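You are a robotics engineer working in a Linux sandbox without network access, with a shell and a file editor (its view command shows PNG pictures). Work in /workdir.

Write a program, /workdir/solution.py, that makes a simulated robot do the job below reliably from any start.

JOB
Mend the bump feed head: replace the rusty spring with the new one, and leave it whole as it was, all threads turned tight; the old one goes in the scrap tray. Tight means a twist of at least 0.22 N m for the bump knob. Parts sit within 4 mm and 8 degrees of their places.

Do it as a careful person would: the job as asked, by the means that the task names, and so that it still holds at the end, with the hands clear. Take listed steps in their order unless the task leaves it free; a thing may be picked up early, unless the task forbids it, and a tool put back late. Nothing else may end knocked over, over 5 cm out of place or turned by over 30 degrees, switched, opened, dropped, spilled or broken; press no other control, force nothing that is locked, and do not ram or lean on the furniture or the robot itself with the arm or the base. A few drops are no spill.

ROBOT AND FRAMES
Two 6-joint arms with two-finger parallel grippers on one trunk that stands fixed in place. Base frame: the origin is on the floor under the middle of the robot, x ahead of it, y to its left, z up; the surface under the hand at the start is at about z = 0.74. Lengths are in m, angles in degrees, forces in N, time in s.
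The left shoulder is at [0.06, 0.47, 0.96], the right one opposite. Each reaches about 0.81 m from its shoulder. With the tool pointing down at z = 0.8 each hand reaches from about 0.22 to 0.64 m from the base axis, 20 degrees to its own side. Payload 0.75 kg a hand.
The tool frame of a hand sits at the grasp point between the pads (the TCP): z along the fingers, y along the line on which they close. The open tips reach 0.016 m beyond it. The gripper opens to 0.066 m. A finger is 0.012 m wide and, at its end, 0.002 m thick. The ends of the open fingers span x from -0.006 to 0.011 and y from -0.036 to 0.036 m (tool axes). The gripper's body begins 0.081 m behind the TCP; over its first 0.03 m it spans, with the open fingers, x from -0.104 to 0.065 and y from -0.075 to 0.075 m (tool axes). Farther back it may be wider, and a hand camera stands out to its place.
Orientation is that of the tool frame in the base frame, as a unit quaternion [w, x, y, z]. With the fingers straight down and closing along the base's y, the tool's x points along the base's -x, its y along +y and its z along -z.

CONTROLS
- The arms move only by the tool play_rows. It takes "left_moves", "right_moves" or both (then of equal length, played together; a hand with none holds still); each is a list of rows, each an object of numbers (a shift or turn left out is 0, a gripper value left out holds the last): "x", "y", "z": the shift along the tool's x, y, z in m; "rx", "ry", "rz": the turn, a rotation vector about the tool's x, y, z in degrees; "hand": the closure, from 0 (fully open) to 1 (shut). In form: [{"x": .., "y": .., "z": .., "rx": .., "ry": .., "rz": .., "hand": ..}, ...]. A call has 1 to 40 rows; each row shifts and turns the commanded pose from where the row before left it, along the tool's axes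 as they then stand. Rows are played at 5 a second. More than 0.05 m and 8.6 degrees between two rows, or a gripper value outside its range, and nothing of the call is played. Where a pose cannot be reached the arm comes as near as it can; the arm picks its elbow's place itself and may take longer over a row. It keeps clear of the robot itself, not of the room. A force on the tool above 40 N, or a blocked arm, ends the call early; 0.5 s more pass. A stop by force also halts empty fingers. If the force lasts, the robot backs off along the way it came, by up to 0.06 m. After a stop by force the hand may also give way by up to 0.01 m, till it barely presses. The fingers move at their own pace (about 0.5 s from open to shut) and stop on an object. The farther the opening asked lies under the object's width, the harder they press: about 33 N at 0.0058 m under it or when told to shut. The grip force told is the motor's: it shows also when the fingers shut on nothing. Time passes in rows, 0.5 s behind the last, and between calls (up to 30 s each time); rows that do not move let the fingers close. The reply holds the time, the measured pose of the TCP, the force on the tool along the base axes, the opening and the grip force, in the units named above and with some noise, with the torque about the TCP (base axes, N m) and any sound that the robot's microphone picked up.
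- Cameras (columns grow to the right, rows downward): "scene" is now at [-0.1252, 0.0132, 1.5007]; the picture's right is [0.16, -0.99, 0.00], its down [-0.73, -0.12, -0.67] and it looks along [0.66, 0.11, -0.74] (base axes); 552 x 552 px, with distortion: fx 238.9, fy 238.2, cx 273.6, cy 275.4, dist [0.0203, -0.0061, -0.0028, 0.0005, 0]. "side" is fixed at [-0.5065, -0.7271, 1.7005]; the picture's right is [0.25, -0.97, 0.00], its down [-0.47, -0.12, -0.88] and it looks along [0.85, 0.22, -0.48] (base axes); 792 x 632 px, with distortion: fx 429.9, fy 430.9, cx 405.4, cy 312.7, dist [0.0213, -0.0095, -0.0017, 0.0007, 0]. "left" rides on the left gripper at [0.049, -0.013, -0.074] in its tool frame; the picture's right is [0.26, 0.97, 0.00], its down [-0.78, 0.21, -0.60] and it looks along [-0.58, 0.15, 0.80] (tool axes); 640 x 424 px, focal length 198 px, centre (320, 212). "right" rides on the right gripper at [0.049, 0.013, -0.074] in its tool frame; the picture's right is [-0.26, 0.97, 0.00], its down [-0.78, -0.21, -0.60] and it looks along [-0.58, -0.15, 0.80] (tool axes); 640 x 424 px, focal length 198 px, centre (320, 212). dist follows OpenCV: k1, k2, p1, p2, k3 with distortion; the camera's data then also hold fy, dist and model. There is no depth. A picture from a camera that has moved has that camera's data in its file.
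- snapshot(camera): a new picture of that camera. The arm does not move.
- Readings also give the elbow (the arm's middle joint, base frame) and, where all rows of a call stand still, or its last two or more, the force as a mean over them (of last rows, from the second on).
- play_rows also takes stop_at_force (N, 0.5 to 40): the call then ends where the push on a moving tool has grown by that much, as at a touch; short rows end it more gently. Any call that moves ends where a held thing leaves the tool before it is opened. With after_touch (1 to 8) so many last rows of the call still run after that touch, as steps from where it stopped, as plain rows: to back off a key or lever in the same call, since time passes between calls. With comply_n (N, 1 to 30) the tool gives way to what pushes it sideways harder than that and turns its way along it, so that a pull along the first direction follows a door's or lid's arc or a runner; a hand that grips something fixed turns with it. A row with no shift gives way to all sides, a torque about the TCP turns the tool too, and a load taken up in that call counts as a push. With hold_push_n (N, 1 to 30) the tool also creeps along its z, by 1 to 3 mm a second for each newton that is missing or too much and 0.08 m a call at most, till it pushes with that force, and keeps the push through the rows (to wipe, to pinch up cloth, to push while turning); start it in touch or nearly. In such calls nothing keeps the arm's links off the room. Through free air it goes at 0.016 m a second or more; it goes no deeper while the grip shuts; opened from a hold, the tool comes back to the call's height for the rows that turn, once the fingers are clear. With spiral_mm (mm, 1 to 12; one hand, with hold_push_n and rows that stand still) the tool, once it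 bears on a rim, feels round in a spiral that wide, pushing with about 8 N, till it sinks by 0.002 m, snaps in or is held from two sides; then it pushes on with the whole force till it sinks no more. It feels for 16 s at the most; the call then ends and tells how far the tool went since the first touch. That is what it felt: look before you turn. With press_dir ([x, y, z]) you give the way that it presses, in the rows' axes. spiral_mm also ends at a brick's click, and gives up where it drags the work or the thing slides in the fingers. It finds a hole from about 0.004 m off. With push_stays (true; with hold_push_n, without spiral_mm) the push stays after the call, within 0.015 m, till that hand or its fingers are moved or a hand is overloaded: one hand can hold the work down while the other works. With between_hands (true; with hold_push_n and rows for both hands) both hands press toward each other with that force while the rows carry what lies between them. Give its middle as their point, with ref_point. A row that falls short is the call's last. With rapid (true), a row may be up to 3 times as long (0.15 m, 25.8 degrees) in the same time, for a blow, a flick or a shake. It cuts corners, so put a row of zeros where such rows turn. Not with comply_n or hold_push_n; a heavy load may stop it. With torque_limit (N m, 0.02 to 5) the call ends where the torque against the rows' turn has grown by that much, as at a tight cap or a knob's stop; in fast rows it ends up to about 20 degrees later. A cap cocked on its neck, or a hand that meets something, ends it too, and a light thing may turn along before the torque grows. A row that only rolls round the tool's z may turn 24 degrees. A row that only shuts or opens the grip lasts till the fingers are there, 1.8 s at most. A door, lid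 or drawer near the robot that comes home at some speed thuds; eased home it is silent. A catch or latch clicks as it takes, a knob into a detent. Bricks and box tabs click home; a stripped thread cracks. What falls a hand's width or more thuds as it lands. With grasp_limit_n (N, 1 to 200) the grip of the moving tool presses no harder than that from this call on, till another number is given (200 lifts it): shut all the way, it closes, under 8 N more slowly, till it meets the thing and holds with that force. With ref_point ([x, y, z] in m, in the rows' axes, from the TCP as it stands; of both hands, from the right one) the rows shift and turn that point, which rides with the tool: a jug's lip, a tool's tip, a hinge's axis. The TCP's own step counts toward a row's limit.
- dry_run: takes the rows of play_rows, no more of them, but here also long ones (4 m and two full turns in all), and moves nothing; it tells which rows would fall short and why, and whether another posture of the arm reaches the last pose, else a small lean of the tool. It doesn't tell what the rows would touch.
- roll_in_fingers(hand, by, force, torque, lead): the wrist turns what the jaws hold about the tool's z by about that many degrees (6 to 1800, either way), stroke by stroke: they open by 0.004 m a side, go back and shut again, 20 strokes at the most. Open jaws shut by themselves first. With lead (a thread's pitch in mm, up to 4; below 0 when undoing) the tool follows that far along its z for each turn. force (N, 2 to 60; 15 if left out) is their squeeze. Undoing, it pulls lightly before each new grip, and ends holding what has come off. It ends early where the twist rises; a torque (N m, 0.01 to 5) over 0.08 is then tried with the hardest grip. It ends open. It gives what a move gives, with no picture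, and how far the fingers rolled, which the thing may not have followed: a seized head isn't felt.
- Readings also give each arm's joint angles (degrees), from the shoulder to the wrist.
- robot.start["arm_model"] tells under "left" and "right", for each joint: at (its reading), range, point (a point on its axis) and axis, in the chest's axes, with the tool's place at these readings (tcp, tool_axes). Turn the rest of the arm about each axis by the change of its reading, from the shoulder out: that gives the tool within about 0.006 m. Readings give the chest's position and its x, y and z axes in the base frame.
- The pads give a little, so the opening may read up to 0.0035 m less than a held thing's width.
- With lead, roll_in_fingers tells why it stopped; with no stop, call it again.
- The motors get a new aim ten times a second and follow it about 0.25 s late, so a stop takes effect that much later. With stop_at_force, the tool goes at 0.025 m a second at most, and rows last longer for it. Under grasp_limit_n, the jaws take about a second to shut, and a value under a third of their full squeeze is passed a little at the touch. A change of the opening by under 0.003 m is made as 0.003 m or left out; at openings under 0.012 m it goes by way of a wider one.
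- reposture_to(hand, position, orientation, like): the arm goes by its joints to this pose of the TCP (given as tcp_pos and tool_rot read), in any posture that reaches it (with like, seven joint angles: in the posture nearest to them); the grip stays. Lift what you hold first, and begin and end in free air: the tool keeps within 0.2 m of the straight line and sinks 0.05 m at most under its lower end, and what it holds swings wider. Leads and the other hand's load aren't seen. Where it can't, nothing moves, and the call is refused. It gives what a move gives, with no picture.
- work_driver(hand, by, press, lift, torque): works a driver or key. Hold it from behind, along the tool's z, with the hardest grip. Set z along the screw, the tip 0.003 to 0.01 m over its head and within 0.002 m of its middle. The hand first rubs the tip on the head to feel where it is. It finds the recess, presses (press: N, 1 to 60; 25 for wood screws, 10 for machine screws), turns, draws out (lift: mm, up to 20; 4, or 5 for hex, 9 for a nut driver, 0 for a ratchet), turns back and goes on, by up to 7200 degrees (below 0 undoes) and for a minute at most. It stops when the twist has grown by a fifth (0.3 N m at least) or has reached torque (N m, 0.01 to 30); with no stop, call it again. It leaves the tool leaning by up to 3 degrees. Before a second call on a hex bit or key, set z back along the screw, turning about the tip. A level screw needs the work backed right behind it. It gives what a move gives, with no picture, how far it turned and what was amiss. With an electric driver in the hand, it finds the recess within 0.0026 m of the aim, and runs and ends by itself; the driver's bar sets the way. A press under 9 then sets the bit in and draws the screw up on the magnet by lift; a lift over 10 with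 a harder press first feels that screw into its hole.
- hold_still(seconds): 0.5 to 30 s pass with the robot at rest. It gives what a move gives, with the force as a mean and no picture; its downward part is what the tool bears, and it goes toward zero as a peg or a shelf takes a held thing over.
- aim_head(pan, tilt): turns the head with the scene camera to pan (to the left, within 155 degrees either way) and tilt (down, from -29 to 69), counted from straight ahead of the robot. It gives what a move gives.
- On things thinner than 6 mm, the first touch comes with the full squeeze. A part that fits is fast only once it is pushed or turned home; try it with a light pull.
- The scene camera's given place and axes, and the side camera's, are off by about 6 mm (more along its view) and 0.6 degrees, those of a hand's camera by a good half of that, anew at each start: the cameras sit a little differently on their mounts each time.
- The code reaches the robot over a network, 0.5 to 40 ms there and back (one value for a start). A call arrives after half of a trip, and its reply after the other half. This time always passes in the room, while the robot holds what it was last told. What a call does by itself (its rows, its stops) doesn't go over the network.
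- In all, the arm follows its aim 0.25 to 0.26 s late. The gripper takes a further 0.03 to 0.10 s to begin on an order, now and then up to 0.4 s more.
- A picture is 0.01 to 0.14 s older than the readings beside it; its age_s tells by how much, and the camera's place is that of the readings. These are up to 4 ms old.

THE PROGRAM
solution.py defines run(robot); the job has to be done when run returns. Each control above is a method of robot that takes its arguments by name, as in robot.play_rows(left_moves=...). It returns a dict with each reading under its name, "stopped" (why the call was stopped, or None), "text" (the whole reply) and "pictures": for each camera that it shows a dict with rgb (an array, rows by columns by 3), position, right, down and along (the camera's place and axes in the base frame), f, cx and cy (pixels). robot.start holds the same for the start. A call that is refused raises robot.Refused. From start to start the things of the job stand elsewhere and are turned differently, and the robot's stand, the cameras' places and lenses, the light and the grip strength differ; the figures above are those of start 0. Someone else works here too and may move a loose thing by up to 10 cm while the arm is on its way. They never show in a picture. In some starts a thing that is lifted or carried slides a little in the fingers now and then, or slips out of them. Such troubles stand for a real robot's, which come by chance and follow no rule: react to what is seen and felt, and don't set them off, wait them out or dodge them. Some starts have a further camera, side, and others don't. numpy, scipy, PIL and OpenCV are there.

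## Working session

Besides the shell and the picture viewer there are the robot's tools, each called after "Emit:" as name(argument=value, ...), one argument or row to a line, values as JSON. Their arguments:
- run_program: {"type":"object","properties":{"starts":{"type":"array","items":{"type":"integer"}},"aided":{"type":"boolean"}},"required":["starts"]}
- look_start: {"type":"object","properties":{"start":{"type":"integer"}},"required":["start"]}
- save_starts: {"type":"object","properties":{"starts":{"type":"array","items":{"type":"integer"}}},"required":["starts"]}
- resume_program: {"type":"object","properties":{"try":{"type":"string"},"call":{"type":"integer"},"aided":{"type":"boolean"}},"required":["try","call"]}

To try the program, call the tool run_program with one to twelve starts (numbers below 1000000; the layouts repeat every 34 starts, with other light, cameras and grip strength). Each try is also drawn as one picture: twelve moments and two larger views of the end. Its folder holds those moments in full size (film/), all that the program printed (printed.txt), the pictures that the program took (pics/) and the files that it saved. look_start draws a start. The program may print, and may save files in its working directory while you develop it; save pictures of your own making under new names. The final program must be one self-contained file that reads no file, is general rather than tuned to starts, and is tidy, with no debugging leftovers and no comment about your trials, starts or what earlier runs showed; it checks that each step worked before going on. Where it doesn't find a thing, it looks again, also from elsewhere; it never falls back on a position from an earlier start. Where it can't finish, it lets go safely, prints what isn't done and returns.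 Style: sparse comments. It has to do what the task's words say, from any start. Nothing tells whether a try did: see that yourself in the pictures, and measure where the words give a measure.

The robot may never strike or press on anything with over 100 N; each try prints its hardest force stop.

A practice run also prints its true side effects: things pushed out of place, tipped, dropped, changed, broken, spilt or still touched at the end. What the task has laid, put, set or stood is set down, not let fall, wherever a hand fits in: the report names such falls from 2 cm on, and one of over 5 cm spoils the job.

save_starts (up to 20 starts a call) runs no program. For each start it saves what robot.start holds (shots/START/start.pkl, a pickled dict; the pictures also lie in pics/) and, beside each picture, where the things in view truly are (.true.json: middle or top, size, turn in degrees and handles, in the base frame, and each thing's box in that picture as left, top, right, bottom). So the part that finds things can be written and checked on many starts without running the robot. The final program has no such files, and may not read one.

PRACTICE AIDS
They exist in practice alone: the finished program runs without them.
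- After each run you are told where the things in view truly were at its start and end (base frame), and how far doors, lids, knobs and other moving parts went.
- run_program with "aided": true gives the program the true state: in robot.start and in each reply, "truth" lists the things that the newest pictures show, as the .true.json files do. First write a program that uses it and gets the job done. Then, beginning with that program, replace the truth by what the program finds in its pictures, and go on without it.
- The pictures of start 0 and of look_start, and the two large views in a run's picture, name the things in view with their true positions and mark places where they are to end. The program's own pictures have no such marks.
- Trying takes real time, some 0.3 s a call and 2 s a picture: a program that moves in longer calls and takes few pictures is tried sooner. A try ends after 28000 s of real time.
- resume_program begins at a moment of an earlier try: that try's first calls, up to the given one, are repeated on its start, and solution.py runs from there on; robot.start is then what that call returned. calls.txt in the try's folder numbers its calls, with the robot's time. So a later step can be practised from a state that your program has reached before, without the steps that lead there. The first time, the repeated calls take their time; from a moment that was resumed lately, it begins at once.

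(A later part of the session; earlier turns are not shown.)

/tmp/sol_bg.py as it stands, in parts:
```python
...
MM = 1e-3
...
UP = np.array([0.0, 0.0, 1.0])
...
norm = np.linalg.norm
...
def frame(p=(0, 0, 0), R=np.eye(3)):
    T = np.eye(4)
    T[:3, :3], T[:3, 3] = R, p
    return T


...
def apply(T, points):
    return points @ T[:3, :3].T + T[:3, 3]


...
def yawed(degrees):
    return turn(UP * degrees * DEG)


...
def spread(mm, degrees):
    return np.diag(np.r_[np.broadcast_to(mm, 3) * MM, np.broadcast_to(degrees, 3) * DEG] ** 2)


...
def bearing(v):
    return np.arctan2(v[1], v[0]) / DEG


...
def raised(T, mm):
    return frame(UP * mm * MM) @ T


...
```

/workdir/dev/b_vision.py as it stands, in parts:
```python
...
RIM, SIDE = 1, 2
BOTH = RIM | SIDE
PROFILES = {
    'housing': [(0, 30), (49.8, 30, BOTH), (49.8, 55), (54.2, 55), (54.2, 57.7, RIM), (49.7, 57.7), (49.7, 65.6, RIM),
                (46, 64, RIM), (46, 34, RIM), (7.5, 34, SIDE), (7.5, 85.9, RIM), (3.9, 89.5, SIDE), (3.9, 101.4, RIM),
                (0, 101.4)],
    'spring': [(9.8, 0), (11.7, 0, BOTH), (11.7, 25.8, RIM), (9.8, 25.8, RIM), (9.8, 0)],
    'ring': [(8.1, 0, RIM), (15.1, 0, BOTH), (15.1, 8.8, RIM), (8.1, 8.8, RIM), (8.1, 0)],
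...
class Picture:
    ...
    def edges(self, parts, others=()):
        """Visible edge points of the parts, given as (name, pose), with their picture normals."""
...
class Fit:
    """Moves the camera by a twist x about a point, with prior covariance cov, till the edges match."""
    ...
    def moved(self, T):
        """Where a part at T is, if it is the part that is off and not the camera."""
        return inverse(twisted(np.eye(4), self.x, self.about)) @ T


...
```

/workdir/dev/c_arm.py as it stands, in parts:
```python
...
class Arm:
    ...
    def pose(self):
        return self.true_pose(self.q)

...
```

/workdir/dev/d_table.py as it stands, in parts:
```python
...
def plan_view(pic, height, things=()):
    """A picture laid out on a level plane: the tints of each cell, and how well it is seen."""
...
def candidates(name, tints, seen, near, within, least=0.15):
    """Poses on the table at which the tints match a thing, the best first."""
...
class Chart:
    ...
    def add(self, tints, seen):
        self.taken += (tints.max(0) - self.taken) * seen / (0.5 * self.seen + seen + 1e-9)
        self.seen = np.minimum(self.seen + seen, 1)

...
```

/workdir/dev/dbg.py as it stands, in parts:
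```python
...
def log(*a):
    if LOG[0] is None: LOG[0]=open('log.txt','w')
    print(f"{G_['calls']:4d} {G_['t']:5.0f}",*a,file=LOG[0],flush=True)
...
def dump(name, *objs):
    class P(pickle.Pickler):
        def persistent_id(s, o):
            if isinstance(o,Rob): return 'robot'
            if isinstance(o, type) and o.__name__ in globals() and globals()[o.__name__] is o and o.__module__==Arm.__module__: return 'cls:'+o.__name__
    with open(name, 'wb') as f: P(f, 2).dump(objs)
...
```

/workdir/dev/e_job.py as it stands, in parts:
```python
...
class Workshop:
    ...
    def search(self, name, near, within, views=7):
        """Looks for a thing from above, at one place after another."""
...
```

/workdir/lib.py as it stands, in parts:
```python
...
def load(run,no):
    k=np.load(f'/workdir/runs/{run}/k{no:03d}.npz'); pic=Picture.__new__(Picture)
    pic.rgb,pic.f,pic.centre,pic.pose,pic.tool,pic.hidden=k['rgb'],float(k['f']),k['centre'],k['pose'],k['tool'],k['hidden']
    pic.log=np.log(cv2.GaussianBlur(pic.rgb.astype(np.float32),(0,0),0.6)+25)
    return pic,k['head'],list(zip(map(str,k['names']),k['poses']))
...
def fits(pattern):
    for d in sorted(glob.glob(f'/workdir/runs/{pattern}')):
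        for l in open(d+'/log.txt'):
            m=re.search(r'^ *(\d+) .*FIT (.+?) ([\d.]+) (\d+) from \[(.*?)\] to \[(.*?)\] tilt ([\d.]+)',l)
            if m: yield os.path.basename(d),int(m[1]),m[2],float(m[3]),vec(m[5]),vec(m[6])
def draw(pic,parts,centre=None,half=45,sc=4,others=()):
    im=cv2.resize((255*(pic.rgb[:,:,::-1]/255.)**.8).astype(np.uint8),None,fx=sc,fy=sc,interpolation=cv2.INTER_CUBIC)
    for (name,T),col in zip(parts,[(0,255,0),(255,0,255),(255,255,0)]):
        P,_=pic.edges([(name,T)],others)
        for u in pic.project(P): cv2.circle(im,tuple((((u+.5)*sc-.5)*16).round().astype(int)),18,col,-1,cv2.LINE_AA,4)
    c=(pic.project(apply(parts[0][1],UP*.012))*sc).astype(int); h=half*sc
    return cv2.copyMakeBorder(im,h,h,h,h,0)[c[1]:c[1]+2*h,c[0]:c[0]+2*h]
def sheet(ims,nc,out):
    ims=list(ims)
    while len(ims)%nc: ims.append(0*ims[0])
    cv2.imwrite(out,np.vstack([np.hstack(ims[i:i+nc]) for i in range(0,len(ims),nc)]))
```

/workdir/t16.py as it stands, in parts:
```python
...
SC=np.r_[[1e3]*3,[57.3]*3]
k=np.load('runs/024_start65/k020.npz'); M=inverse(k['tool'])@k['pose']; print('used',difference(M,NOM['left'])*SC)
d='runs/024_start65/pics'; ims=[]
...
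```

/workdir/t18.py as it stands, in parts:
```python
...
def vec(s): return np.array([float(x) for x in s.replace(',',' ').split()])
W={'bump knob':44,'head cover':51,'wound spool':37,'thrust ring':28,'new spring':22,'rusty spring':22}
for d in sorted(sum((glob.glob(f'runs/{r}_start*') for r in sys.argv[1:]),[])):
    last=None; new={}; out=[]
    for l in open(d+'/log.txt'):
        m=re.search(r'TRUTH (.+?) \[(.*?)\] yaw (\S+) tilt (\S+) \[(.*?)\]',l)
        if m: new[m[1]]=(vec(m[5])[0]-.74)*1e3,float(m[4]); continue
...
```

```bash
cd /workdir && awk '$1>=256 && $1<=270' runs/024_start73/log.txt | grep -v CAND | cut -c1-200; echo; awk '$1>=107 && $1<=116' runs/024_start75/log.txt | grep -v CAND | cut -c1-200; echo;  awk '$1>=222 && $1<=270' runs/024_start70/log.txt | grep -v "FIT spring 0.[01]" | cut -c1-200
```

```text
 256   348    l fetch.take 4 p [-123.5   -7.9   68.2] e [-0.3  0.4 -1.7] F [1 2 3] Tz -0.14 gap 56.8   
 257   348  LOOK l True 0.82 171 [ 0.1  0.2  0.2 -0.2  0.   0. ]
 257   348  FIT spool 0.72 195 from [-122.7   -8.2    0. ] to [-123.9   -7.6    0.8] tilt 0.5
 257   348  FIT spool 0.13 196 from [-92.7 -12.2   0. ] to [-96.5 -14.4  -0.7] tilt 0.2
 257   348  FIT spool 0.09 146 from [-128.7  -38.2    0. ] to [-130.2  -41.6    0.6] tilt 0.1
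 257   348  FIT spool 0.71 195 from [-123.9   -7.6    0.8] to [-123.9   -7.6    0.9] tilt 0.5
 258   350    l take.grasp 4 p [-123.   -10.    46.6] e [ 0.2 -1.6  0.8] F [1 0 4] Tz -0.02 gap 56.8   
 259   350    l grasp.settle 1 p [-123.5  -10.    46.2] e [-0.2 -1.6  0.4] F [ 0 -1  2] Tz -0.08 gap 56.8   
 260   351    l grasp.settle 1 p [-124.4   -8.9   45.2] e [-1.2 -0.5 -0.6] F [ 2 -2  2] Tz -0.05 gap 56.8   
 261   353    l close_on.set_gap 2 p [-124.2   -8.8   45.5] e [0.2 0.1 0.3] F [1 0 1] Tz 0.02 gap 37.2   
 262   355       TRUTH wound spool [0.312, 0.197, 0.765] yaw -84.0 tilt 0 [0.74, 0.789]
 262   355 # MISHAP the spool has slipped out of the fingers
 262   355    l travel.go 11 p [-124.7   -9.4  160.1] e [0. 0. 0.] F [ 1  0 -1] Tz 0.04 gap 0.0  stopped in row 6 (left hand): the held thing left the tool; the commanded pose is now the measured one 
 262   355 # STOP stopped in row 6 (left hand): the held thing left the tool; the commanded pose is now the measured o ['heard: thud']
 263   356    l release.set_gap 2 p [-125.2  -12.7  160.2] e [-0.5 -3.3  0.1] F [0 1 1] Tz -0.11 gap 40.0   
 264   358    l empty_hands.release 6 p [-125.5  -14.1  202.1] e [-0.3 -1.3 -3.1] F [ 1  0 -4] Tz 0.03 gap 40.0   
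 265   359    l travel.go 3 p [-142.3    5.4  259.6] e [-1.3 -2.  -0.4] F [ 0  0 -4] Tz 0.1 gap 40.0   
 266   359  LOOK l True 0.85 320 [ 0.9 -0.3 -0.7  0.   0.   0.1]
 266   359  FIT spool 0.74 223 from [-108.7  -32.2    0. ] to [-108.6  -32.8    0.6] tilt 0.3
 266   359  FIT spool 0.2 217 from [-78.7 -30.2   0. ] to [-82.6 -32.1  -0.1] tilt 0.1
 266   359  FIT spool 0.18 219 from [-126.7   -8.2    0. ] to [-123.8  -10.8    0.3] tilt 0.1
 266   359  FIT spool 0.13 222 from [-138.7  -36.2    0. ] to [-135.3  -41.3    0.1] tilt 0.2
 266   359  FIT spool 0.19 212 from [-120.7  -60.2    0. ] to [-120.   -57.     0.1] tilt 0.1
 266   359  FIT spool 0.06 159 from [-288.7  -64.2    0. ] to [-287.3  -62.1   -0.1] tilt 0.1
 267   362    l travel.go 11 p [-109.5  -34.9   89.8] e [-1.9 -1.8 -0.8] F [-1  0  3] Tz -0.02 gap 40.0   
 268   362  LOOK l True 0.82 197 [-0.  -0.  -0.  -0.1  0.  -0. ]
 268   362  FIT spool 0.72 194 from [-108.7  -32.2    0. ] to [-109.5  -32.6    1.1] tilt 0.4
 268   362  FIT spool 0.11 172 from [-80.7 -20.2   0. ] to [-80.6 -27.4   1. ] tilt 0.2
 268   362  FIT spool 0.08 187 from [-132.7  -14.2    0. ] to [-129.5  -15.4    0.2] tilt 0.3
 268   362  FIT spool 0.09 181 from [-136.7  -44.2    0. ] to [-134.8  -41.6    0.8] tilt 0.1
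 268   362  FIT spool 0.08 173 from [-108.7  -62.2    0. ] to [-115.4  -58.8   -0.9] tilt 0.2
 268   362  FIT spool 0.72 194 from [-108.6  -32.8    0.6] to [-109.5  -32.6    1.1] tilt 0.4
 269   364    l take.set_gap 2 p [-109.3  -34.8   89.8] e [ 0.6  0.  -0.2] F [-1  0 -1] Tz -0.02 gap 57.0   
 270   365    l fetch.take 3 p [-108.9  -35.    70.2] e [-0.4 -2.2  0.1] F [ 0 -2  2] Tz -0.1 gap 57.0   

 107   167       TRUTH wound spool [0.421, 0.131, 0.88] yaw -90.0 tilt 0 [0.855, 0.905]
 107   167    l lift_out.step 7 p [  1.6   0.2 160.4] e [ 0.6  0.7 -3.1] F [-1  0 -5] Tz 0.0 gap 36.7 foot 115.8  
 108   167  LOOK l True 0.67 192 [ 0.2 -0.1 -0.2  0.  -0.  -0. ]
 108   167  FIT spool 0.88 136 from [  0.3   1.2 116. ] to [  1.1   1.2 115.5] tilt 0.7
 108   167  FIT spool 0.88 137 from [  0.3   1.2 116. ] to [  1.1   1.2 115.5] tilt 0.7
 109   171       TRUTH wound spool [0.303, 0.145, 0.765] yaw -102.0 tilt 0 [0.74, 0.79]
 109   171 # MISHAP the spool has slipped out of the fingers
 109   171    l travel.go 11 p [-126.5    2.4   65.4] e [0. 0. 0.] F [-1  1  0] Tz 0.04 gap 0.0  stopped in row 11 (left hand): the held thing left the tool; the commanded pose is now the measured one
 109   171 # STOP stopped in row 11 (left hand): the held thing left the tool; the commanded pose is now the measured  
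 110   172    l release.set_gap 2 p [-125.3    1.3   65.4] e [ 1.2 -1.1 -0. ] F [ 1 -1  1] Tz 0.13 gap 39.9   
 111   174    l empty_hands.release 5 p [-125.7    2.6  106.1] e [-0.4  1.3 -4.4] F [-2  0 -5] Tz -0.06 gap 39.9   
 112   176    l travel.go 7 p [-139.6   20.8  259.5] e [ 0.   0.4 -0.5] F [ 0  0 -5] Tz -0.05 gap 39.9   
 113   176       TRUTH rusty spring [0.42, 0.13, 0.787] yaw -90.0 tilt 0 [0.774, 0.8]
 113   176  LOOK l True 0.84 346 [ 1.3 -0.6 -0.2 -0.  -0.   0. ]
 113   176  FIT spool 0.72 220 from [-117.3   11.     0. ] to [-117.8   10.5   -0.4] tilt 0.2
 113   176  FIT spool 0.14 223 from [-119.3  -19.     0. ] to [-118.1  -16.    -0.1] tilt 0.1
 113   176  FIT spool 0.19 212 from [-147.3   11.     0. ] to [-146.3   10.5    0.1] tilt 0.1
 113   176  FIT spool 0.17 212 from [-121.3   41.     0. ] to [-126.6   33.3   -0.4] tilt 0.1
 113   176  FIT spool 0.09 203 from [-285.3  -27.     0. ] to [-284.6  -28.9    0.2] tilt 0.0
 113   176  FIT spool 0.12 115 from [-287.3    3.     0. ] to [-286.7    9.9   -0.2] tilt 0.1
 113   176 ===== 4 taking the ring out
 114   178    l travel.go 7 p [  1.4  -1.  131.4] e [ 0.6 -0.3 -1. ] F [-8  7 -1] Tz -0.09 gap 39.9   
 115   178       TRUTH thrust ring [0.42, 0.13, 0.805] yaw -90.0 tilt 0 [0.8, 0.809]
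 115   178  LOOK l True 0.77 408 [ 0.3 -0.2 -0.4  0.   0.  -0. ]
 115   178  FIT ring 0.73 82 from [ 0.  0. 60.] to [-0.3  0.3 62. ] tilt 1.5
 116   179    l draw.set_gap 2 p [  1.1  -0.6 131. ] e [-0.4  0.5 -0.1] F [-2  2  0] Tz 0.0 gap 47.9   

 222   323  LOOK r True 0.83 161 [ 0.   0.2  0.3  0.  -0.  -0. ]
 222   323  CAND old spring [('[   7.2 -129.1]', 0, 0.76)]
 222   323  FIT old spring 0.66 106 from [   7.2 -129.1    0. ] to [   6.3 -130.5   -0.2] tilt 0.2
 222   323  FIT old spring 0.63 106 from [   4.6 -132.     3.8] to [   5.4 -131.4    3.7] tilt 0.2
 223   323  LOOK r True 0.83 160 [-0.   0.1  0.3  0.  -0.  -0. ]
 223   323  CAND tray [('[  33.2 -127.1]', 162, 0.92)]
 223   323 ===== 7 putting the spring in
 224   327    r travel.go 9 p [-148.6 -197.1   71.9] e [-2.6 -2.8  0.9] F [2 1 3] Tz -0.04 gap 41.6   
 225   327  LOOK r True 0.77 446 [-0.3 -0.5  0.  -0.1 -0.1 -0. ]
 225   327  CAND spring [('[-144.8 -189.1]', 0, 0.64), ('[-256.8 -175.1]', 0, 0.38), ('[-256.8 -145.1]', 0, 0.19)]
 225   327  FIT spring 0.68 105 from [-144.8 -189.1    0. ] to [-146.9 -193.2    1. ] tilt 0.4
 225   327  FIT spring 0.62 105 from [-146.6 -195.1   -1. ] to [-146.6 -192.7    0.1] tilt 0.3
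 226   328    r take.set_gap 2 p [-147.8 -197.7   71.5] e [ 1.   0.  -0.2] F [2 2 0] Tz 0.08 gap 41.6   
 227   330    r fetch.take 4 p [-145.9 -193.3   50.2] e [ 0.4 -1.  -1.8] F [-5 -7  1] Tz 0.05 gap 41.6   
 228   330  LOOK r True 0.75 404 [-0.3 -0.3 -0.1 -0.  -0.1 -0. ]
 228   330  CAND spring [('[-142.8 -187.1]', 0, 0.59)]
 228   330  FIT spring 0.6 104 from [-142.8 -187.1    0. ] to [-146.5 -192.9    0.3] tilt 0.1
 228   330  FIT spring 0.64 104 from [-146.9 -193.2    1. ] to [-147.2 -193.6    1.6] tilt 0.5
 229   331    r take.grasp 5 p [-147.7 -194.8   25.5] e [-1.1 -2.  -3.1] F [-2 -4  2] Tz -0.03 gap 41.6   
 230   332    r grasp.settle 2 p [-146.8 -193.3   27.6] e [-0.2 -0.5 -1. ] F [ 1  1 -5] Tz 0.12 gap 41.6   
 231   334    r close_on.set_gap 2 p [-146.  -192.5   28.9] e [0.8 0.8 1.3] F [-3 -4  0] Tz 0.03 gap 23.1   
 232   338       TRUTH new spring [0.318, -0.008, 0.767] yaw -58.0 tilt 1 [0.754, 0.781]
 232   338    r travel.go 15 p [-148.2  -95.8   41.5] e [1.9 3.8 0.1] F [1 1 2] Tz -0.01 gap 23.1 foot 14.1  
 233   339       TRUTH new spring [0.318, -0.007, 0.762] yaw -58.0 tilt 1 [0.749, 0.775]
 233   339    r bears.step 3 p [-148.9  -95.3   36.3] e [1.2 4.4 3. ] F [1 1 2] Tz -0.01 gap 23.1 foot 9.0  
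 234   340       TRUTH new spring [0.318, -0.007, 0.758] yaw -58.0 tilt 1 [0.745, 0.771]
 234   340    r bears.step 2 p [-148.9  -95.    32.2] e [1.2 4.6 4.9] F [0 2 2] Tz -0.07 gap 23.1 foot 4.8  
 235   341       TRUTH new spring [0.317, -0.008, 0.754] yaw -58.0 tilt 0 [0.741, 0.767]
 235   341    r bears.step 1 p [-149.1  -95.9   27.7] e [1.  3.8 4. ] F [-2 -2  2] Tz -0.05 gap 23.1 foot 0.4  
 236   341       TRUTH new spring [0.318, -0.007, 0.753] yaw -58.0 tilt 0 [0.74, 0.766]
 236   341    r bears.step 1 p [-149.   -95.2   27.2] e [1.1 4.5 7. ] F [-2 -2  7] Tz -0.04 gap 23.1 foot -0.1  
 237   342    r bears.step 1 p [-149.   -95.1   27.1] e [ 1.1  4.5 10.5] F [-3 -6  9] Tz -0.02 gap 23.1 foot -0.2  
 238   343    r release.set_gap 2 p [-148.8  -95.1   29.6] e [0.2 0.  2.5] F [-3 -6 -1] Tz 0.05 gap 42.3   
 239   345    r set_down.release 6 p [-148.7  -96.2   74.5] e [ 0.1 -1.  -0.2] F [ 0 -1 -4] Tz 0.05 gap 42.3   
 240   345  LOOK r True 0.8 300 [-0.1  0.1  0.1  0.1  0.1  0. ]
 240   345  CAND spring [('[-146.8  -91.1]', 0, 0.61), ('[-260.8  -85.1]', 0, 0.35), ('[-260.8  -55.1]', 0, 0.2)]
 240   345  FIT spring 0.67 104 from [-146.8  -91.1    0. ] to [-149.1  -95.5    0.4] tilt 0.6
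 240   345  FIT spring 0.66 104 from [-149.6  -96.3    0. ] to [-149.1  -95.6    0.6] tilt 0.5
 241   349    r park.go 16 p [-202.7 -500.9  266.4] e [ 0.2 -0.3 -3.6] F [4 3 2] Tz -0.1 gap 42.3   
 242   353    l travel.go 17 p [-142.6  -93.3   71. ] e [ 6.1  3.1 -1.4] F [ 0 -1  3] Tz 0.1 gap 41.6   
 243   353  LOOK l True 0.65 134 [-0.3 -0.1  0.3 -0.   0.  -0. ]
 243   353  CAND spring [('[-146.8  -97.1]', 0, 0.67), ('[-254.8 -121.1]', 0, 0.35)]
 243   353  FIT spring 0.28 104 from [-146.8  -97.1    0. ] to [-150.5  -97.9   -0.7] tilt 0.1
 243   353  FIT spring 0.33 104 from [-149.1  -95.5    0.4] to [-150.9  -95.9   -0.1] tilt 0.3
 243   353 # MISHAP the spring is not where it was
 244   354    l release.set_gap 2 p [-142.8  -92.5   70. ] e [-0.   0.9 -0.9] F [-2  4 -1] Tz 0.01 gap 59.8   
 245   356    l empty_hands.release 6 p [-143.   -90.3  114.8] e [-0.3  2.2 -0.2] F [ 0 -1 -4] Tz -0.05 gap 59.8   
 246   360    l park.go 15 p [-204.   297.8  267.9] e [-1.2 -0.6 -2.1] F [ 4 -2  2] Tz 0.09 gap 59.8   
 247   363    r travel.go 12 p [-164.6 -116.1  260.4] e [-4.3 -0.8  0.4] F [ -6 -12  -5] Tz -0.07 gap 42.3   
 248   363  LOOK r True 0.7 403 [ 0.6  0.2  0.2 -0.   0.1 -0.1]
 248   363  CAND spring [('[-144.8  -93.1]', 0, 0.61), ('[-260.8 -167.1]', 0, 0.37), ('[-262.8 -137.1]', 0, 0.34), ('[-264.8 -107.1]', 0, 0.29), ('[-266.8  -53.1]', 0, 0.24), ('[-268.8  -23.1]', 0, 0.
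 248   363  FIT spring 0.57 106 from [-144.8  -93.1    0. ] to [-148.2  -92.    -0.2] tilt 0.2
 248   363  FIT spring 0.29 68 from [-260.8 -167.1    0. ] to [-259.7 -162.    -0.1] tilt 0.1
 248   363  FIT spring 0.36 106 from [-264.8 -107.1    0. ] to [-263.5 -107.6   -0.1] tilt 0.2
 248   363  FIT spring 0.22 106 from [-266.8  -53.1    0. ] to [-264.5  -59.1   -0.3] tilt 0.1
 249   366    r park.go 12 p [-204.1 -498.8  272.7] e [-1.2  1.7  2.7] F [4 4 4] Tz -0.1 gap 42.3   
 250   370    l travel.go 17 p [-146.1  -92.6   71.5] e [ 1.7  0.2 -0.3] F [ 1 -2  3] Tz 0.06 gap 59.8   
 251   370  LOOK l True 0.65 132 [-0.1 -0.   0.4 -0.   0.  -0.1]
 251   370  CAND spring [('[-146.8  -97.1]', 0, 0.69), ('[-256.8 -111.1]', 0, 0.32), ('[-254.8 -141.1]', 0, 0.16)]
 251   370  FIT spring 0.24 104 from [-146.8  -97.1    0. ] to [-149.9  -97.3   -0.7] tilt 0.1
 251   370  FIT spring 0.25 104 from [-148.2  -92.    -0.2] to [-151.3  -96.4   -0.7] tilt 0.2
 251   370 # MISHAP the spring is not where it was
 252   372    l release.set_gap 2 p [-146.2  -92.3   71.2] e [-0.1  0.3 -0.5] F [-1  1 -1] Tz -0.04 gap 65.8   
 253   374    l empty_hands.release 6 p [-145.7  -92.3  117.1] e [0.5 0.  0.9] F [ 2  0 -4] Tz -0.03 gap 65.8   
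 254   377    l park.go 15 p [-204.   296.9  268.6] e [-1.2 -1.6 -1.4] F [ 5 -3  1] Tz 0.11 gap 65.8   
 255   380    r travel.go 12 p [-163.5 -109.2  258.4] e [-4.3  2.6 -1.6] F [ -6 -12  -4] Tz -0.09 gap 42.3   
 256   380  LOOK r True 0.75 384 [ 0.2 -0.   0.1 -0.   0.1 -0. ]
 256   380  CAND spring [('[-146.8  -91.1]', 0, 0.72), ('[-262.8 -145.1]', 0, 0.4), ('[-264.8 -113.1]', 0, 0.31), ('[-266.8  -53.1]', 0, 0.25), ('[-264.8  -83.1]', 0, 0.23), ('[-268.8  -23.1]', 0, 0.2
 256   380  FIT spring 0.56 106 from [-146.8  -91.1    0. ] to [-149.1  -92.9   -0.3] tilt 0.1
 256   380  FIT spring 0.23 81 from [-262.8 -145.1    0. ] to [-259.1 -153.1   -0.1] tilt 0.2
 256   380  FIT spring 0.3 106 from [-264.8  -83.1    0. ] to [-262.7  -79.2    0. ] tilt 0.2
 257   384    r park.go 12 p [-204.6 -498.5  267.4] e [-1.8  2.  -2.6] F [5 4 3] Tz -0.07 gap 42.3   
 258   388    l travel.go 17 p [-151.6  -94.4   72. ] e [-3.5 -1.5  0.3] F [ 0 -2  3] Tz -0.1 gap 65.8   
 259   388  LOOK l True 0.64 328 [-0.3 -0.3  0.  -0.1 -0.2 -0.1]
 259   388  CAND spring [('[-146.8  -93.1]', 0, 0.57)]
 259   388  FIT spring 0.58 104 from [-146.8  -93.1    0. ] to [-149.6  -95.9    1.1] tilt 0.5
 259   388  FIT spring 0.56 104 from [-149.1  -92.9   -0.3] to [-149.6  -96.     1.1] tilt 0.5
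 260   389    l take.set_gap 2 p [-151.9  -94.7   72.1] e [ 0.  -0.1  0.3] F [-4  8 -1] Tz 0.0 gap 41.6   
 261   390    l fetch.take 4 p [-148.8  -96.5   52. ] e [-0.3 -0.5 -0.1] F [-6  9  1] Tz 0.07 gap 41.6   
 262   390  LOOK l True 0.7 178 [-0.2 -0.1 -0.1  0.1 -0.1  0. ]
 262   390  CAND spring [('[-142.8  -95.1]', 0, 0.52)]
 262   390  FIT spring 0.51 104 from [-142.8  -95.1    0. ] to [-149.5  -96.3    0.5] tilt 0.5
 262   390  FIT spring 0.53 104 from [-149.6  -95.9    1.1] to [-149.9  -96.2    1.2] tilt 0.4
 263   392    l take.grasp 5 p [-147.8  -95.1   28.9] e [1.1 1.2 0.8] F [1 1 3] Tz -0.02 gap 41.6   
 264   393    l grasp.settle 2 p [-148.8  -97.    27.5] e [ 0.1 -0.8 -0.6] F [-3  6  2] Tz -0.11 gap 41.6   
 265   394       TRUTH new spring [0.318, -0.009, 0.753] yaw -57.0 tilt 0 [0.74, 0.766]
 265   394    l close_on.set_gap 2 p [-149.2  -97.2   27.7] e [-0.4 -0.1  0.1] F [ 2 -5  0] Tz 0.04 gap 23.1   
 266   397       TRUTH new spring [0.471, 0.077, 0.871] yaw -74.0 tilt 1 [0.858, 0.885]
 266   397    l travel.go 12 p [  2.2  -2.7 145.1] e [ 1.2 -2.4 -1.3] F [-12  12  -2] Tz 0.08 gap 23.1 foot 118.6  
 267   397  LOOK l True 0.64 356 [ 0.2  0.1 -0.3 -0.   0.   0. ]
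 267   397  FIT spring 0.41 64 from [  1.5  -2.7 118.2] to [  2.   -1.5 119. ] tilt 0.6
 267   397  FIT spring 0.42 64 from [  1.5  -2.7 118.2] to [  2.   -1.5 119.1] tilt 0.5
 268   398       TRUTH new spring [0.469, 0.08, 0.859] yaw -74.0 tilt 1 [0.846, 0.873]
 268   398    l put_on.thread_on 1 p [ -0.7  -0.7 132.2] e [ -0.9   0.6 -10.8] F [ 14 -13   0] Tz 0.1 gap 23.1 foot 106.6  
 269   399       TRUTH new spring [0.469, 0.078, 0.865] yaw -74.0 tilt 0 [0.852, 0.878]
 269   399    l bears.step 3 p [ -0.4  -2.1 138.1] e [-1.2 -0.3  0. ] F [ 14 -13  -1] Tz 0.09 gap 23.1 foot 112.4  
 270   400       TRUTH new spring [0.469, 0.079, 0.858] yaw -74.0 tilt 0 [0.845, 0.871]
 270   400    l bears.step 3 p [ -0.6  -1.2 131.5] e [-1.8  0.1 -1.6] F [-1  1  1] Tz 0.13 gap 23.1 foot 105.8  
```

```bash
cd /workdir && cat > t19.py <<'E'
from lib import *
ims=[]
for run,no in [('024_start70',243),('024_start70',251),('024_start70',259),('024_start70',240)]:
    pic,H,th=load(run,no); T=dict(th).get('spring'); T=frame(H[:3,3]+np.array([-.1496,-.096,0]))
    ims.append(draw(pic,[('spring',T)],half=40,sc=5)); 
for run,no in [('024_start70',243),('024_start70',251),('024_start70',259),('024_start70',240)]:
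    pic,H,th=load(run,no); T=frame(H[:3,3]+np.array([-.1496,-.096,0])); pic.edges=lambda *a:(np.zeros((0,3)),0)
    ims.append(draw(pic,[('spring',T)],half=40,sc=5)); 
sheet(ims,4,'v/m.png')
E
python3 t19.py
```

```text
(no output)
```

View /workdir/v/m.png

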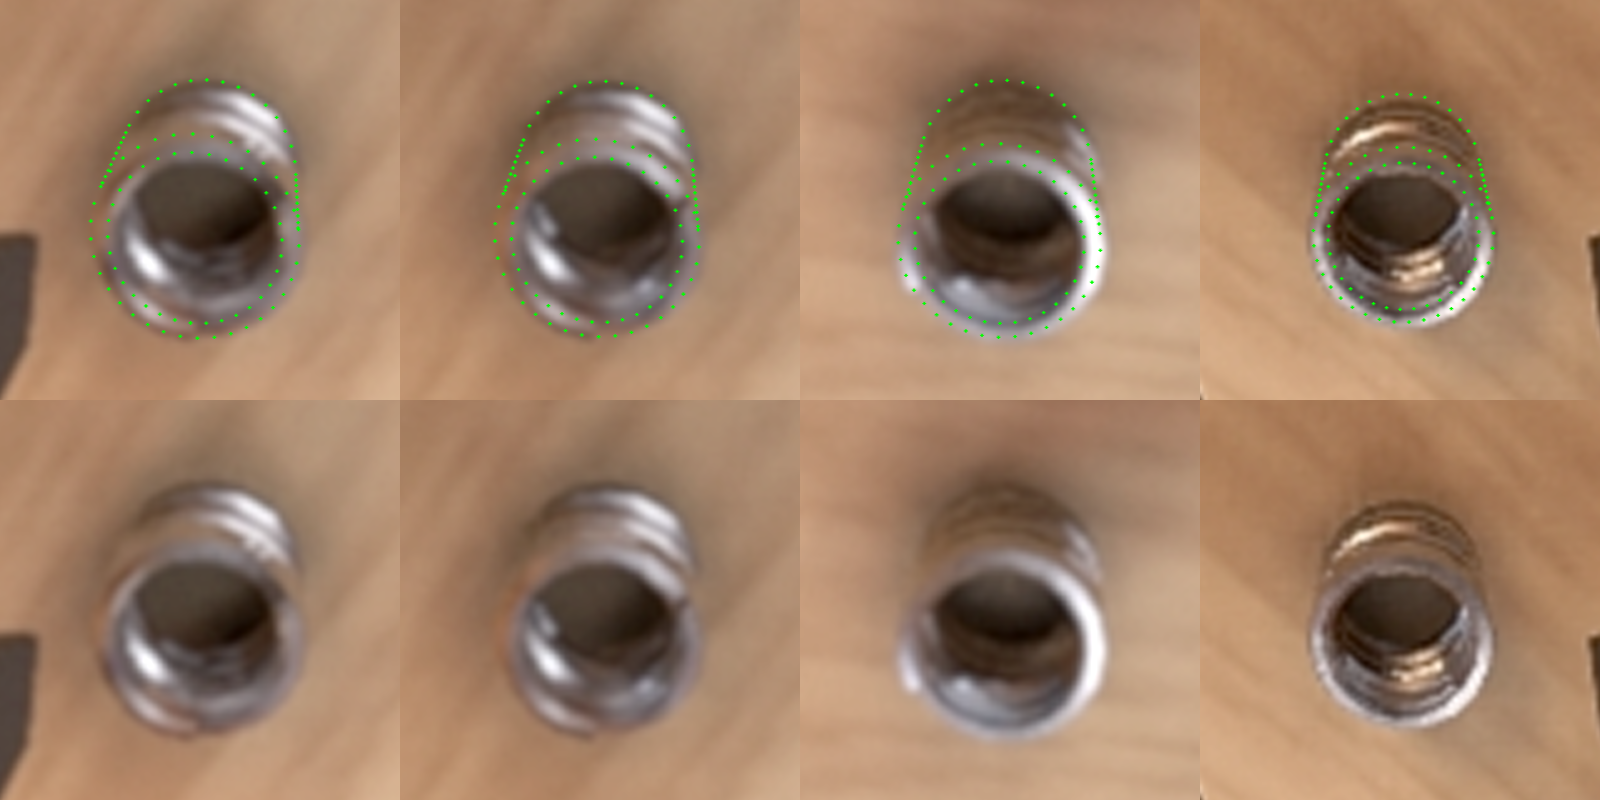

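```bash
cd /workdir && cat > t20.py <<'E'
from lib import *
import pickle
def vec(s): return np.array([float(x) for x in s.replace(',',' ').split()])
cases=[]
for d in sorted(glob.glob('runs/02[0134]_start*')):
    truth={}; head=None; step=0; seen=set()
    for l in open(d+'/log.txt'):
        m=re.search(r'TRUTH (.+?) \[(.*?)\]',l)
        if m:
            truth[m[1]]=vec(m[2])
            if m[1]=='head cover' and head is None: head=vec(m[2])[:2]
        m=re.search(r'^ *(\d+) .*CAND spring ',l)
        if m and 25<int(m[1])<400 and m[1] not in seen and abs(truth['new spring'][2]-.753)<.002:
            seen.add(m[1]); cases.append((d[5:],int(m[1]),truth['new spring'][:2]-head))
V={'now':PROFILES['spring'],
 'inner':[(9.8,0,RIM),(11.7,0,BOTH),(11.7,25.8,RIM),(9.8,25.8,RIM),(9.8,0)],
 'inner9.3':[(9.3,0,RIM),(11.7,0,BOTH),(11.7,25.8,RIM),(9.3,25.8,RIM),(9.3,0)],
 'inner9':[(9,0,RIM),(11.7,0,BOTH),(11.7,25.8,RIM),(9,25.8,RIM),(9,0)],
 'inner8.6':[(8.6,0,RIM),(11.7,0,BOTH),(11.7,25.8,RIM),(8.6,25.8,RIM),(8.6,0)],
 'inner9b':[(9,1,RIM),(11.7,1,BOTH),(11.7,25,RIM),(9,25,RIM),(9,1)],
 }
rng=np.random.default_rng(0); R={k:[] for k in V}; F={k:[] for k in V}; E={k:[] for k in V}
for run,no,xy in cases:
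    if not os.path.exists(f'runs/{run}/k{no:03d}.npz'): continue
    pic,H,th=load(run,no); p=H[:3,3]+np.r_[xy,0]; others=[t for t in th if t[0] not in('spring','tray')]
    def go(T):
        mid=apply(T,UP*.01); reach=min(20,int(np.ceil(.01*pic.f/norm(mid-pic.pose[:3,3]))))
        f=Fit(pic,lambda:pic.edges([('spring',T)],others),mid,spread([4,4,1.5],.7),reach); return f.moved(T),f.quality*min(1,f.count/35)
    T0=frame(p+np.r_[rng.normal(0,.002,2),0]); fal=[T for T,s in candidates('spring',*plan_view(pic,18,others),p,.3) if norm(T[:3,3]-p)>.03][:3]
    for k in V:
        PROFILES['spring']=V[k]; T,q=go(T0); R[k].append(q); E[k].append(norm(T[:2,3]-p[:2])*1e3); F[k]+=[go(T)[1] for T in fal]
for k in V: print(k,len(R[k]),np.percentile(R[k],[0,1,3,10,50])*100,'err',np.percentile(E[k],[50,90,97]),'false',len(F[k]),np.percentile(F[k],[50,90,98,100])*100)
E
timeout 560 python3 t20.py
```

```text
now 199 [ 8.9 10.9 15.  28.8 56.1] err [ 4.9  7.7 10.7] false 546 [18.1 28.6 37.5 55. ]
inner 199 [ 3.   8.  22.2 30.2 54.6] err [4.8 7.2 9.8] false 546 [17.9 28.5 37.5 48.3]
inner9.3 199 [ 2.6 10.2 22.6 29.2 54.1] err [4.9 7.3 9.8] false 546 [17.7 28.6 37.1 53.3]
inner9 199 [ 6.8 11.9 26.  31.  50.9] err [4.8 7.1 9.6] false 546 [17.9 29.1 36.1 48.3]
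inner8.6 199 [ 7.1 10.5 22.9 31.2 45.7] err [4.6 7.5 9.5] false 546 [18.1 28.2 35.6 45. ]
inner9b 199 [ 5.4  9.8 22.6 32.3 52.9] err [ 4.7  7.9 11. ] false 546 [18.6 29.2 37.7 61.2]
```

```bash
cd /workdir && sed -i 's/p=H\[:3,3\]+np.r_\[xy,0\];/p=H[:3,3]+yawed((bearing(H[:3,0])+45)%90-45)@np.r_[xy,0];/' t20.py && timeout 560 python3 t20.py
```

```text
now 199 [ 8.9 21.3 31.3 49.9 60.9] err [1.4 3.9 4.4] false 546 [18.2 28.9 38.2 65.3]
inner 199 [ 9.3 21.9 36.5 48.8 58.9] err [1.3 3.8 4.3] false 546 [18.  28.8 38.1 66.4]
inner9.3 199 [ 8.8 24.1 29.9 46.5 57.3] err [1.5 4.  4.6] false 546 [17.8 28.7 38.  63.2]
inner9 199 [ 9.7 24.9 32.8 42.7 54.4] err [1.5 4.  5. ] false 546 [18.  29.3 37.2 59.7]
inner8.6 199 [ 9.7 25.  29.7 38.  47.9] err [1.6 4.2 5.2] false 546 [18.2 28.4 37.2 52.5]
inner9b 199 [ 9.7 22.7 34.4 41.8 55.8] err [1.5 4.1 5.1] false 546 [18.6 29.6 39.6 65.1]
```

```bash
cd /workdir && cat > t21.py <<'E'
# in-hand cases: picture, prior pose, true foot height
from lib import *
import pickle
TN={'spring':'new spring','old spring':'rusty spring','ring':'thrust ring','spool':'wound spool','cover':'head cover','knob':'bump knob'}
def vec(s): return np.array([float(x) for x in s.replace(',',' ').split()])
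cases=[]
for d in sorted(sum((glob.glob(f'runs/{r}_start*') for r in sys.argv[1:]),[])):
    if d.endswith('024_start65'): continue
    truth={}; held=False; L=open(d+'/log.txt').read().split('\n'); head=None
    for i,l in enumerate(L):
        m=re.search(r'TRUTH (.+?) \[(.*?)\] yaw (\S+) tilt (\S+) \[(.*?)\]',l)
        if m:
            truth[m[1]]=(vec(m[2]),float(m[4]),vec(m[5]))
            if m[1]=='head cover' and head is None: head=vec(m[2])[:2]
        if ' gap ' in l: held='foot' in l
        m=re.search(r'^ *(\d+) .*FIT (.+?) ([\d.]+) (\d+) from \[(.*?)\] to \[(.*?)\]',l)
        if m and held and 'LOOK' in L[i-1] and int(m[1])<600 and TN[m[2]] in truth:
            c,t,z=truth[TN[m[2]]]; cases.append((d[5:],int(m[1]),m[2],c-np.r_[head,.74],t))
pickle.dump(cases,open('v/inhand.pkl','wb')); import collections; print(collections.Counter(c[2] for c in cases))
E
python3 t21.py 020 021 023 024
cat > t22.py <<'E'
from lib import *
import pickle
cases=pickle.load(open('v/inhand.pkl','rb')); rng=np.random.default_rng(int(sys.argv[1])); out=[]; t0=time.time()
MID={'spring':13,'old spring':13,'ring':4.5,'spool':24.7,'cover':13.8,'knob':11.8}
for i in rng.permutation(len(cases)):
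    if time.time()-t0>400: break
    if i%2!=int(sys.argv[1]): continue
    run,no,name,c,t=cases[i]
    pic,H,th=load(run,no); prior=[T for n,T in th if n==name][-1]; others=[x for x in th if x[0] not in (name,'tray')]
    R=np.kron(np.eye(2),pic.tool[:3,:3]); true=H[:3,3]+yawed((bearing(H[:3,0])+45)%90-45)@c
    def fit(T,cov,search):
        mid=apply(T,UP*.01); reach=min(20,int(np.ceil(search*MM*pic.f/norm(mid-pic.pose[:3,3]))))
        f=Fit(pic,lambda:pic.edges([(name,T)],others),mid,R@cov@R.T,reach); T=f.moved(T)
        return (apply(T,UP*MID[name]*MM)-true)@pic.tool[:3,:3]*1e3,f.quality*min(1,f.count/35)
    for slide in (0,rng.uniform(4,20)):
        P=raised(prior,slide); r={'prior':((apply(P,UP*MID[name]*MM)-true)@pic.tool[:3,:3]*1e3,0)}
        r['kept']=fit(P,spread([2,1,2],.6),2); r['slid']=fit(P,spread([5,1,5],[1,8,1]),8)
        for dr in (4,8,12,16,20): r[dr]=fit(raised(P,-dr),spread([2,1,2.5],[.6,2,.6]),3)
        out.append((run,no,name,slide,r))
pickle.dump(out,open(f'v/ih{sys.argv[1]}.pkl','wb')); print(len(out))
E
(OMP_NUM_THREADS=1 python3 t22.py 0 & OMP_NUM_THREADS=1 python3 t22.py 1; wait)
cat > t23.py <<'E'
import pickle,numpy as np
np.set_printoptions(precision=1,suppress=True,linewidth=200)
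o=pickle.load(open('v/ih0.pkl','rb'))+pickle.load(open('v/ih1.pkl','rb'))
def rule(r,m1,m2,least=.35):
    c=[r['kept'],(r['slid'][0],r['slid'][1]-m1)]+[(r[k][0],r[k][1]-m2) for k in (4,8,12,16,20)]
    e,q=max(c,key=lambda x:x[1]); return e if q>least else r['prior'][0]
for m1,m2 in ((.06,9),(.06,.06),(.06,.1),(.1,.1),(.1,.15),(9,.1)):
    print(m1,m2)
    for n in ('knob','cover','spool','ring','spring','old spring'):
        s=''
        for sl in (0,1):
            e=np.array([rule(r,m1,m2) for _,_,name,slide,r in o if name==n and (slide>0)==sl]); s+=f' | n {len(e)} z>3.5: {(abs(e[:,2])>3.5).sum()} z>7: {(abs(e[:,2])>7).sum()} x>2.5: {(abs(e[:,0])>2.5).sum()}'
        print('  ',n.ljust(10),s)
E
python3 t23.py
```

```text
Counter({'ring': 143, 'knob': 141, 'spool': 141, 'cover': 140, 'spring': 95, 'old spring': 47})
708
706
0.06 9
   knob        | n 141 z>3.5: 0 z>7: 0 x>2.5: 0 | n 141 z>3.5: 102 z>7: 93 x>2.5: 4
   cover       | n 140 z>3.5: 2 z>7: 2 x>2.5: 1 | n 140 z>3.5: 111 z>7: 108 x>2.5: 2
   spool       | n 141 z>3.5: 0 z>7: 0 x>2.5: 0 | n 141 z>3.5: 105 z>7: 104 x>2.5: 7
   ring        | n 143 z>3.5: 1 z>7: 0 x>2.5: 1 | n 143 z>3.5: 75 z>7: 65 x>2.5: 5
   spring      | n 95 z>3.5: 13 z>7: 0 x>2.5: 1 | n 95 z>3.5: 60 z>7: 49 x>2.5: 13
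   old spring  | n 47 z>3.5: 5 z>7: 0 x>2.5: 0 | n 47 z>3.5: 37 z>7: 34 x>2.5: 12
0.06 0.06
   knob        | n 141 z>3.5: 0 z>7: 0 x>2.5: 1 | n 141 z>3.5: 0 z>7: 0 x>2.5: 0
   cover       | n 140 z>3.5: 0 z>7: 0 x>2.5: 1 | n 140 z>3.5: 3 z>7: 3 x>2.5: 1
   spool       | n 141 z>3.5: 0 z>7: 0 x>2.5: 0 | n 141 z>3.5: 0 z>7: 0 x>2.5: 0
   ring        | n 143 z>3.5: 1 z>7: 0 x>2.5: 1 | n 143 z>3.5: 3 z>7: 1 x>2.5: 0
   spring      | n 95 z>3.5: 26 z>7: 7 x>2.5: 9 | n 95 z>3.5: 20 z>7: 6 x>2.5: 9
   old spring  | n 47 z>3.5: 17 z>7: 0 x>2.5: 7 | n 47 z>3.5: 12 z>7: 0 x>2.5: 5
0.06 0.1
   knob        | n 141 z>3.5: 0 z>7: 0 x>2.5: 0 | n 141 z>3.5: 0 z>7: 0 x>2.5: 0
   cover       | n 140 z>3.5: 0 z>7: 0 x>2.5: 1 | n 140 z>3.5: 18 z>7: 18 x>2.5: 1
   spool       | n 141 z>3.5: 0 z>7: 0 x>2.5: 0 | n 141 z>3.5: 0 z>7: 0 x>2.5: 0
   ring        | n 143 z>3.5: 1 z>7: 0 x>2.5: 1 | n 143 z>3.5: 4 z>7: 1 x>2.5: 0
   spring      | n 95 z>3.5: 21 z>7: 5 x>2.5: 6 | n 95 z>3.5: 19 z>7: 5 x>2.5: 7
   old spring  | n 47 z>3.5: 10 z>7: 0 x>2.5: 3 | n 47 z>3.5: 13 z>7: 1 x>2.5: 5
0.1 0.1
   knob        | n 141 z>3.5: 0 z>7: 0 x>2.5: 1 | n 141 z>3.5: 0 z>7: 0 x>2.5: 0
   cover       | n 140 z>3.5: 0 z>7: 0 x>2.5: 1 | n 140 z>3.5: 19 z>7: 18 x>2.5: 2
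   spool       | n 141 z>3.5: 0 z>7: 0 x>2.5: 0 | n 141 z>3.5: 0 z>7: 0 x>2.5: 0
   ring        | n 143 z>3.5: 1 z>7: 0 x>2.5: 1 | n 143 z>3.5: 4 z>7: 1 x>2.5: 0
   spring      | n 95 z>3.5: 21 z>7: 5 x>2.5: 6 | n 95 z>3.5: 19 z>7: 5 x>2.5: 7
   old spring  | n 47 z>3.5: 10 z>7: 0 x>2.5: 3 | n 47 z>3.5: 13 z>7: 1 x>2.5: 5
0.1 0.15
   knob        | n 141 z>3.5: 0 z>7: 0 x>2.5: 0 | n 141 z>3.5: 1 z>7: 0 x>2.5: 0
   cover       | n 140 z>3.5: 0 z>7: 0 x>2.5: 1 | n 140 z>3.5: 50 z>7: 48 x>2.5: 3
   spool       | n 141 z>3.5: 0 z>7: 0 x>2.5: 0 | n 141 z>3.5: 0 z>7: 0 x>2.5: 0
   ring        | n 143 z>3.5: 1 z>7: 0 x>2.5: 1 | n 143 z>3.5: 7 z>7: 3 x>2.5: 0
   spring      | n 95 z>3.5: 16 z>7: 3 x>2.5: 3 | n 95 z>3.5: 20 z>7: 5 x>2.5: 7
   old spring  | n 47 z>3.5: 4 z>7: 0 x>2.5: 0 | n 47 z>3.5: 15 z>7: 3 x>2.5: 5
9 0.1
   knob        | n 141 z>3.5: 0 z>7: 0 x>2.5: 1 | n 141 z>3.5: 0 z>7: 0 x>2.5: 0
   cover       | n 140 z>3.5: 0 z>7: 0 x>2.5: 1 | n 140 z>3.5: 19 z>7: 18 x>2.5: 2
   spool       | n 141 z>3.5: 0 z>7: 0 x>2.5: 0 | n 141 z>3.5: 0 z>7: 0 x>2.5: 0
   ring        | n 143 z>3.5: 1 z>7: 0 x>2.5: 1 | n 143 z>3.5: 4 z>7: 1 x>2.5: 0
   spring      | n 95 z>3.5: 25 z>7: 9 x>2.5: 9 | n 95 z>3.5: 20 z>7: 4 x>2.5: 9
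   old spring  | n 47 z>3.5: 9 z>7: 0 x>2.5: 3 | n 47 z>3.5: 13 z>7: 1 x>2.5: 5
```

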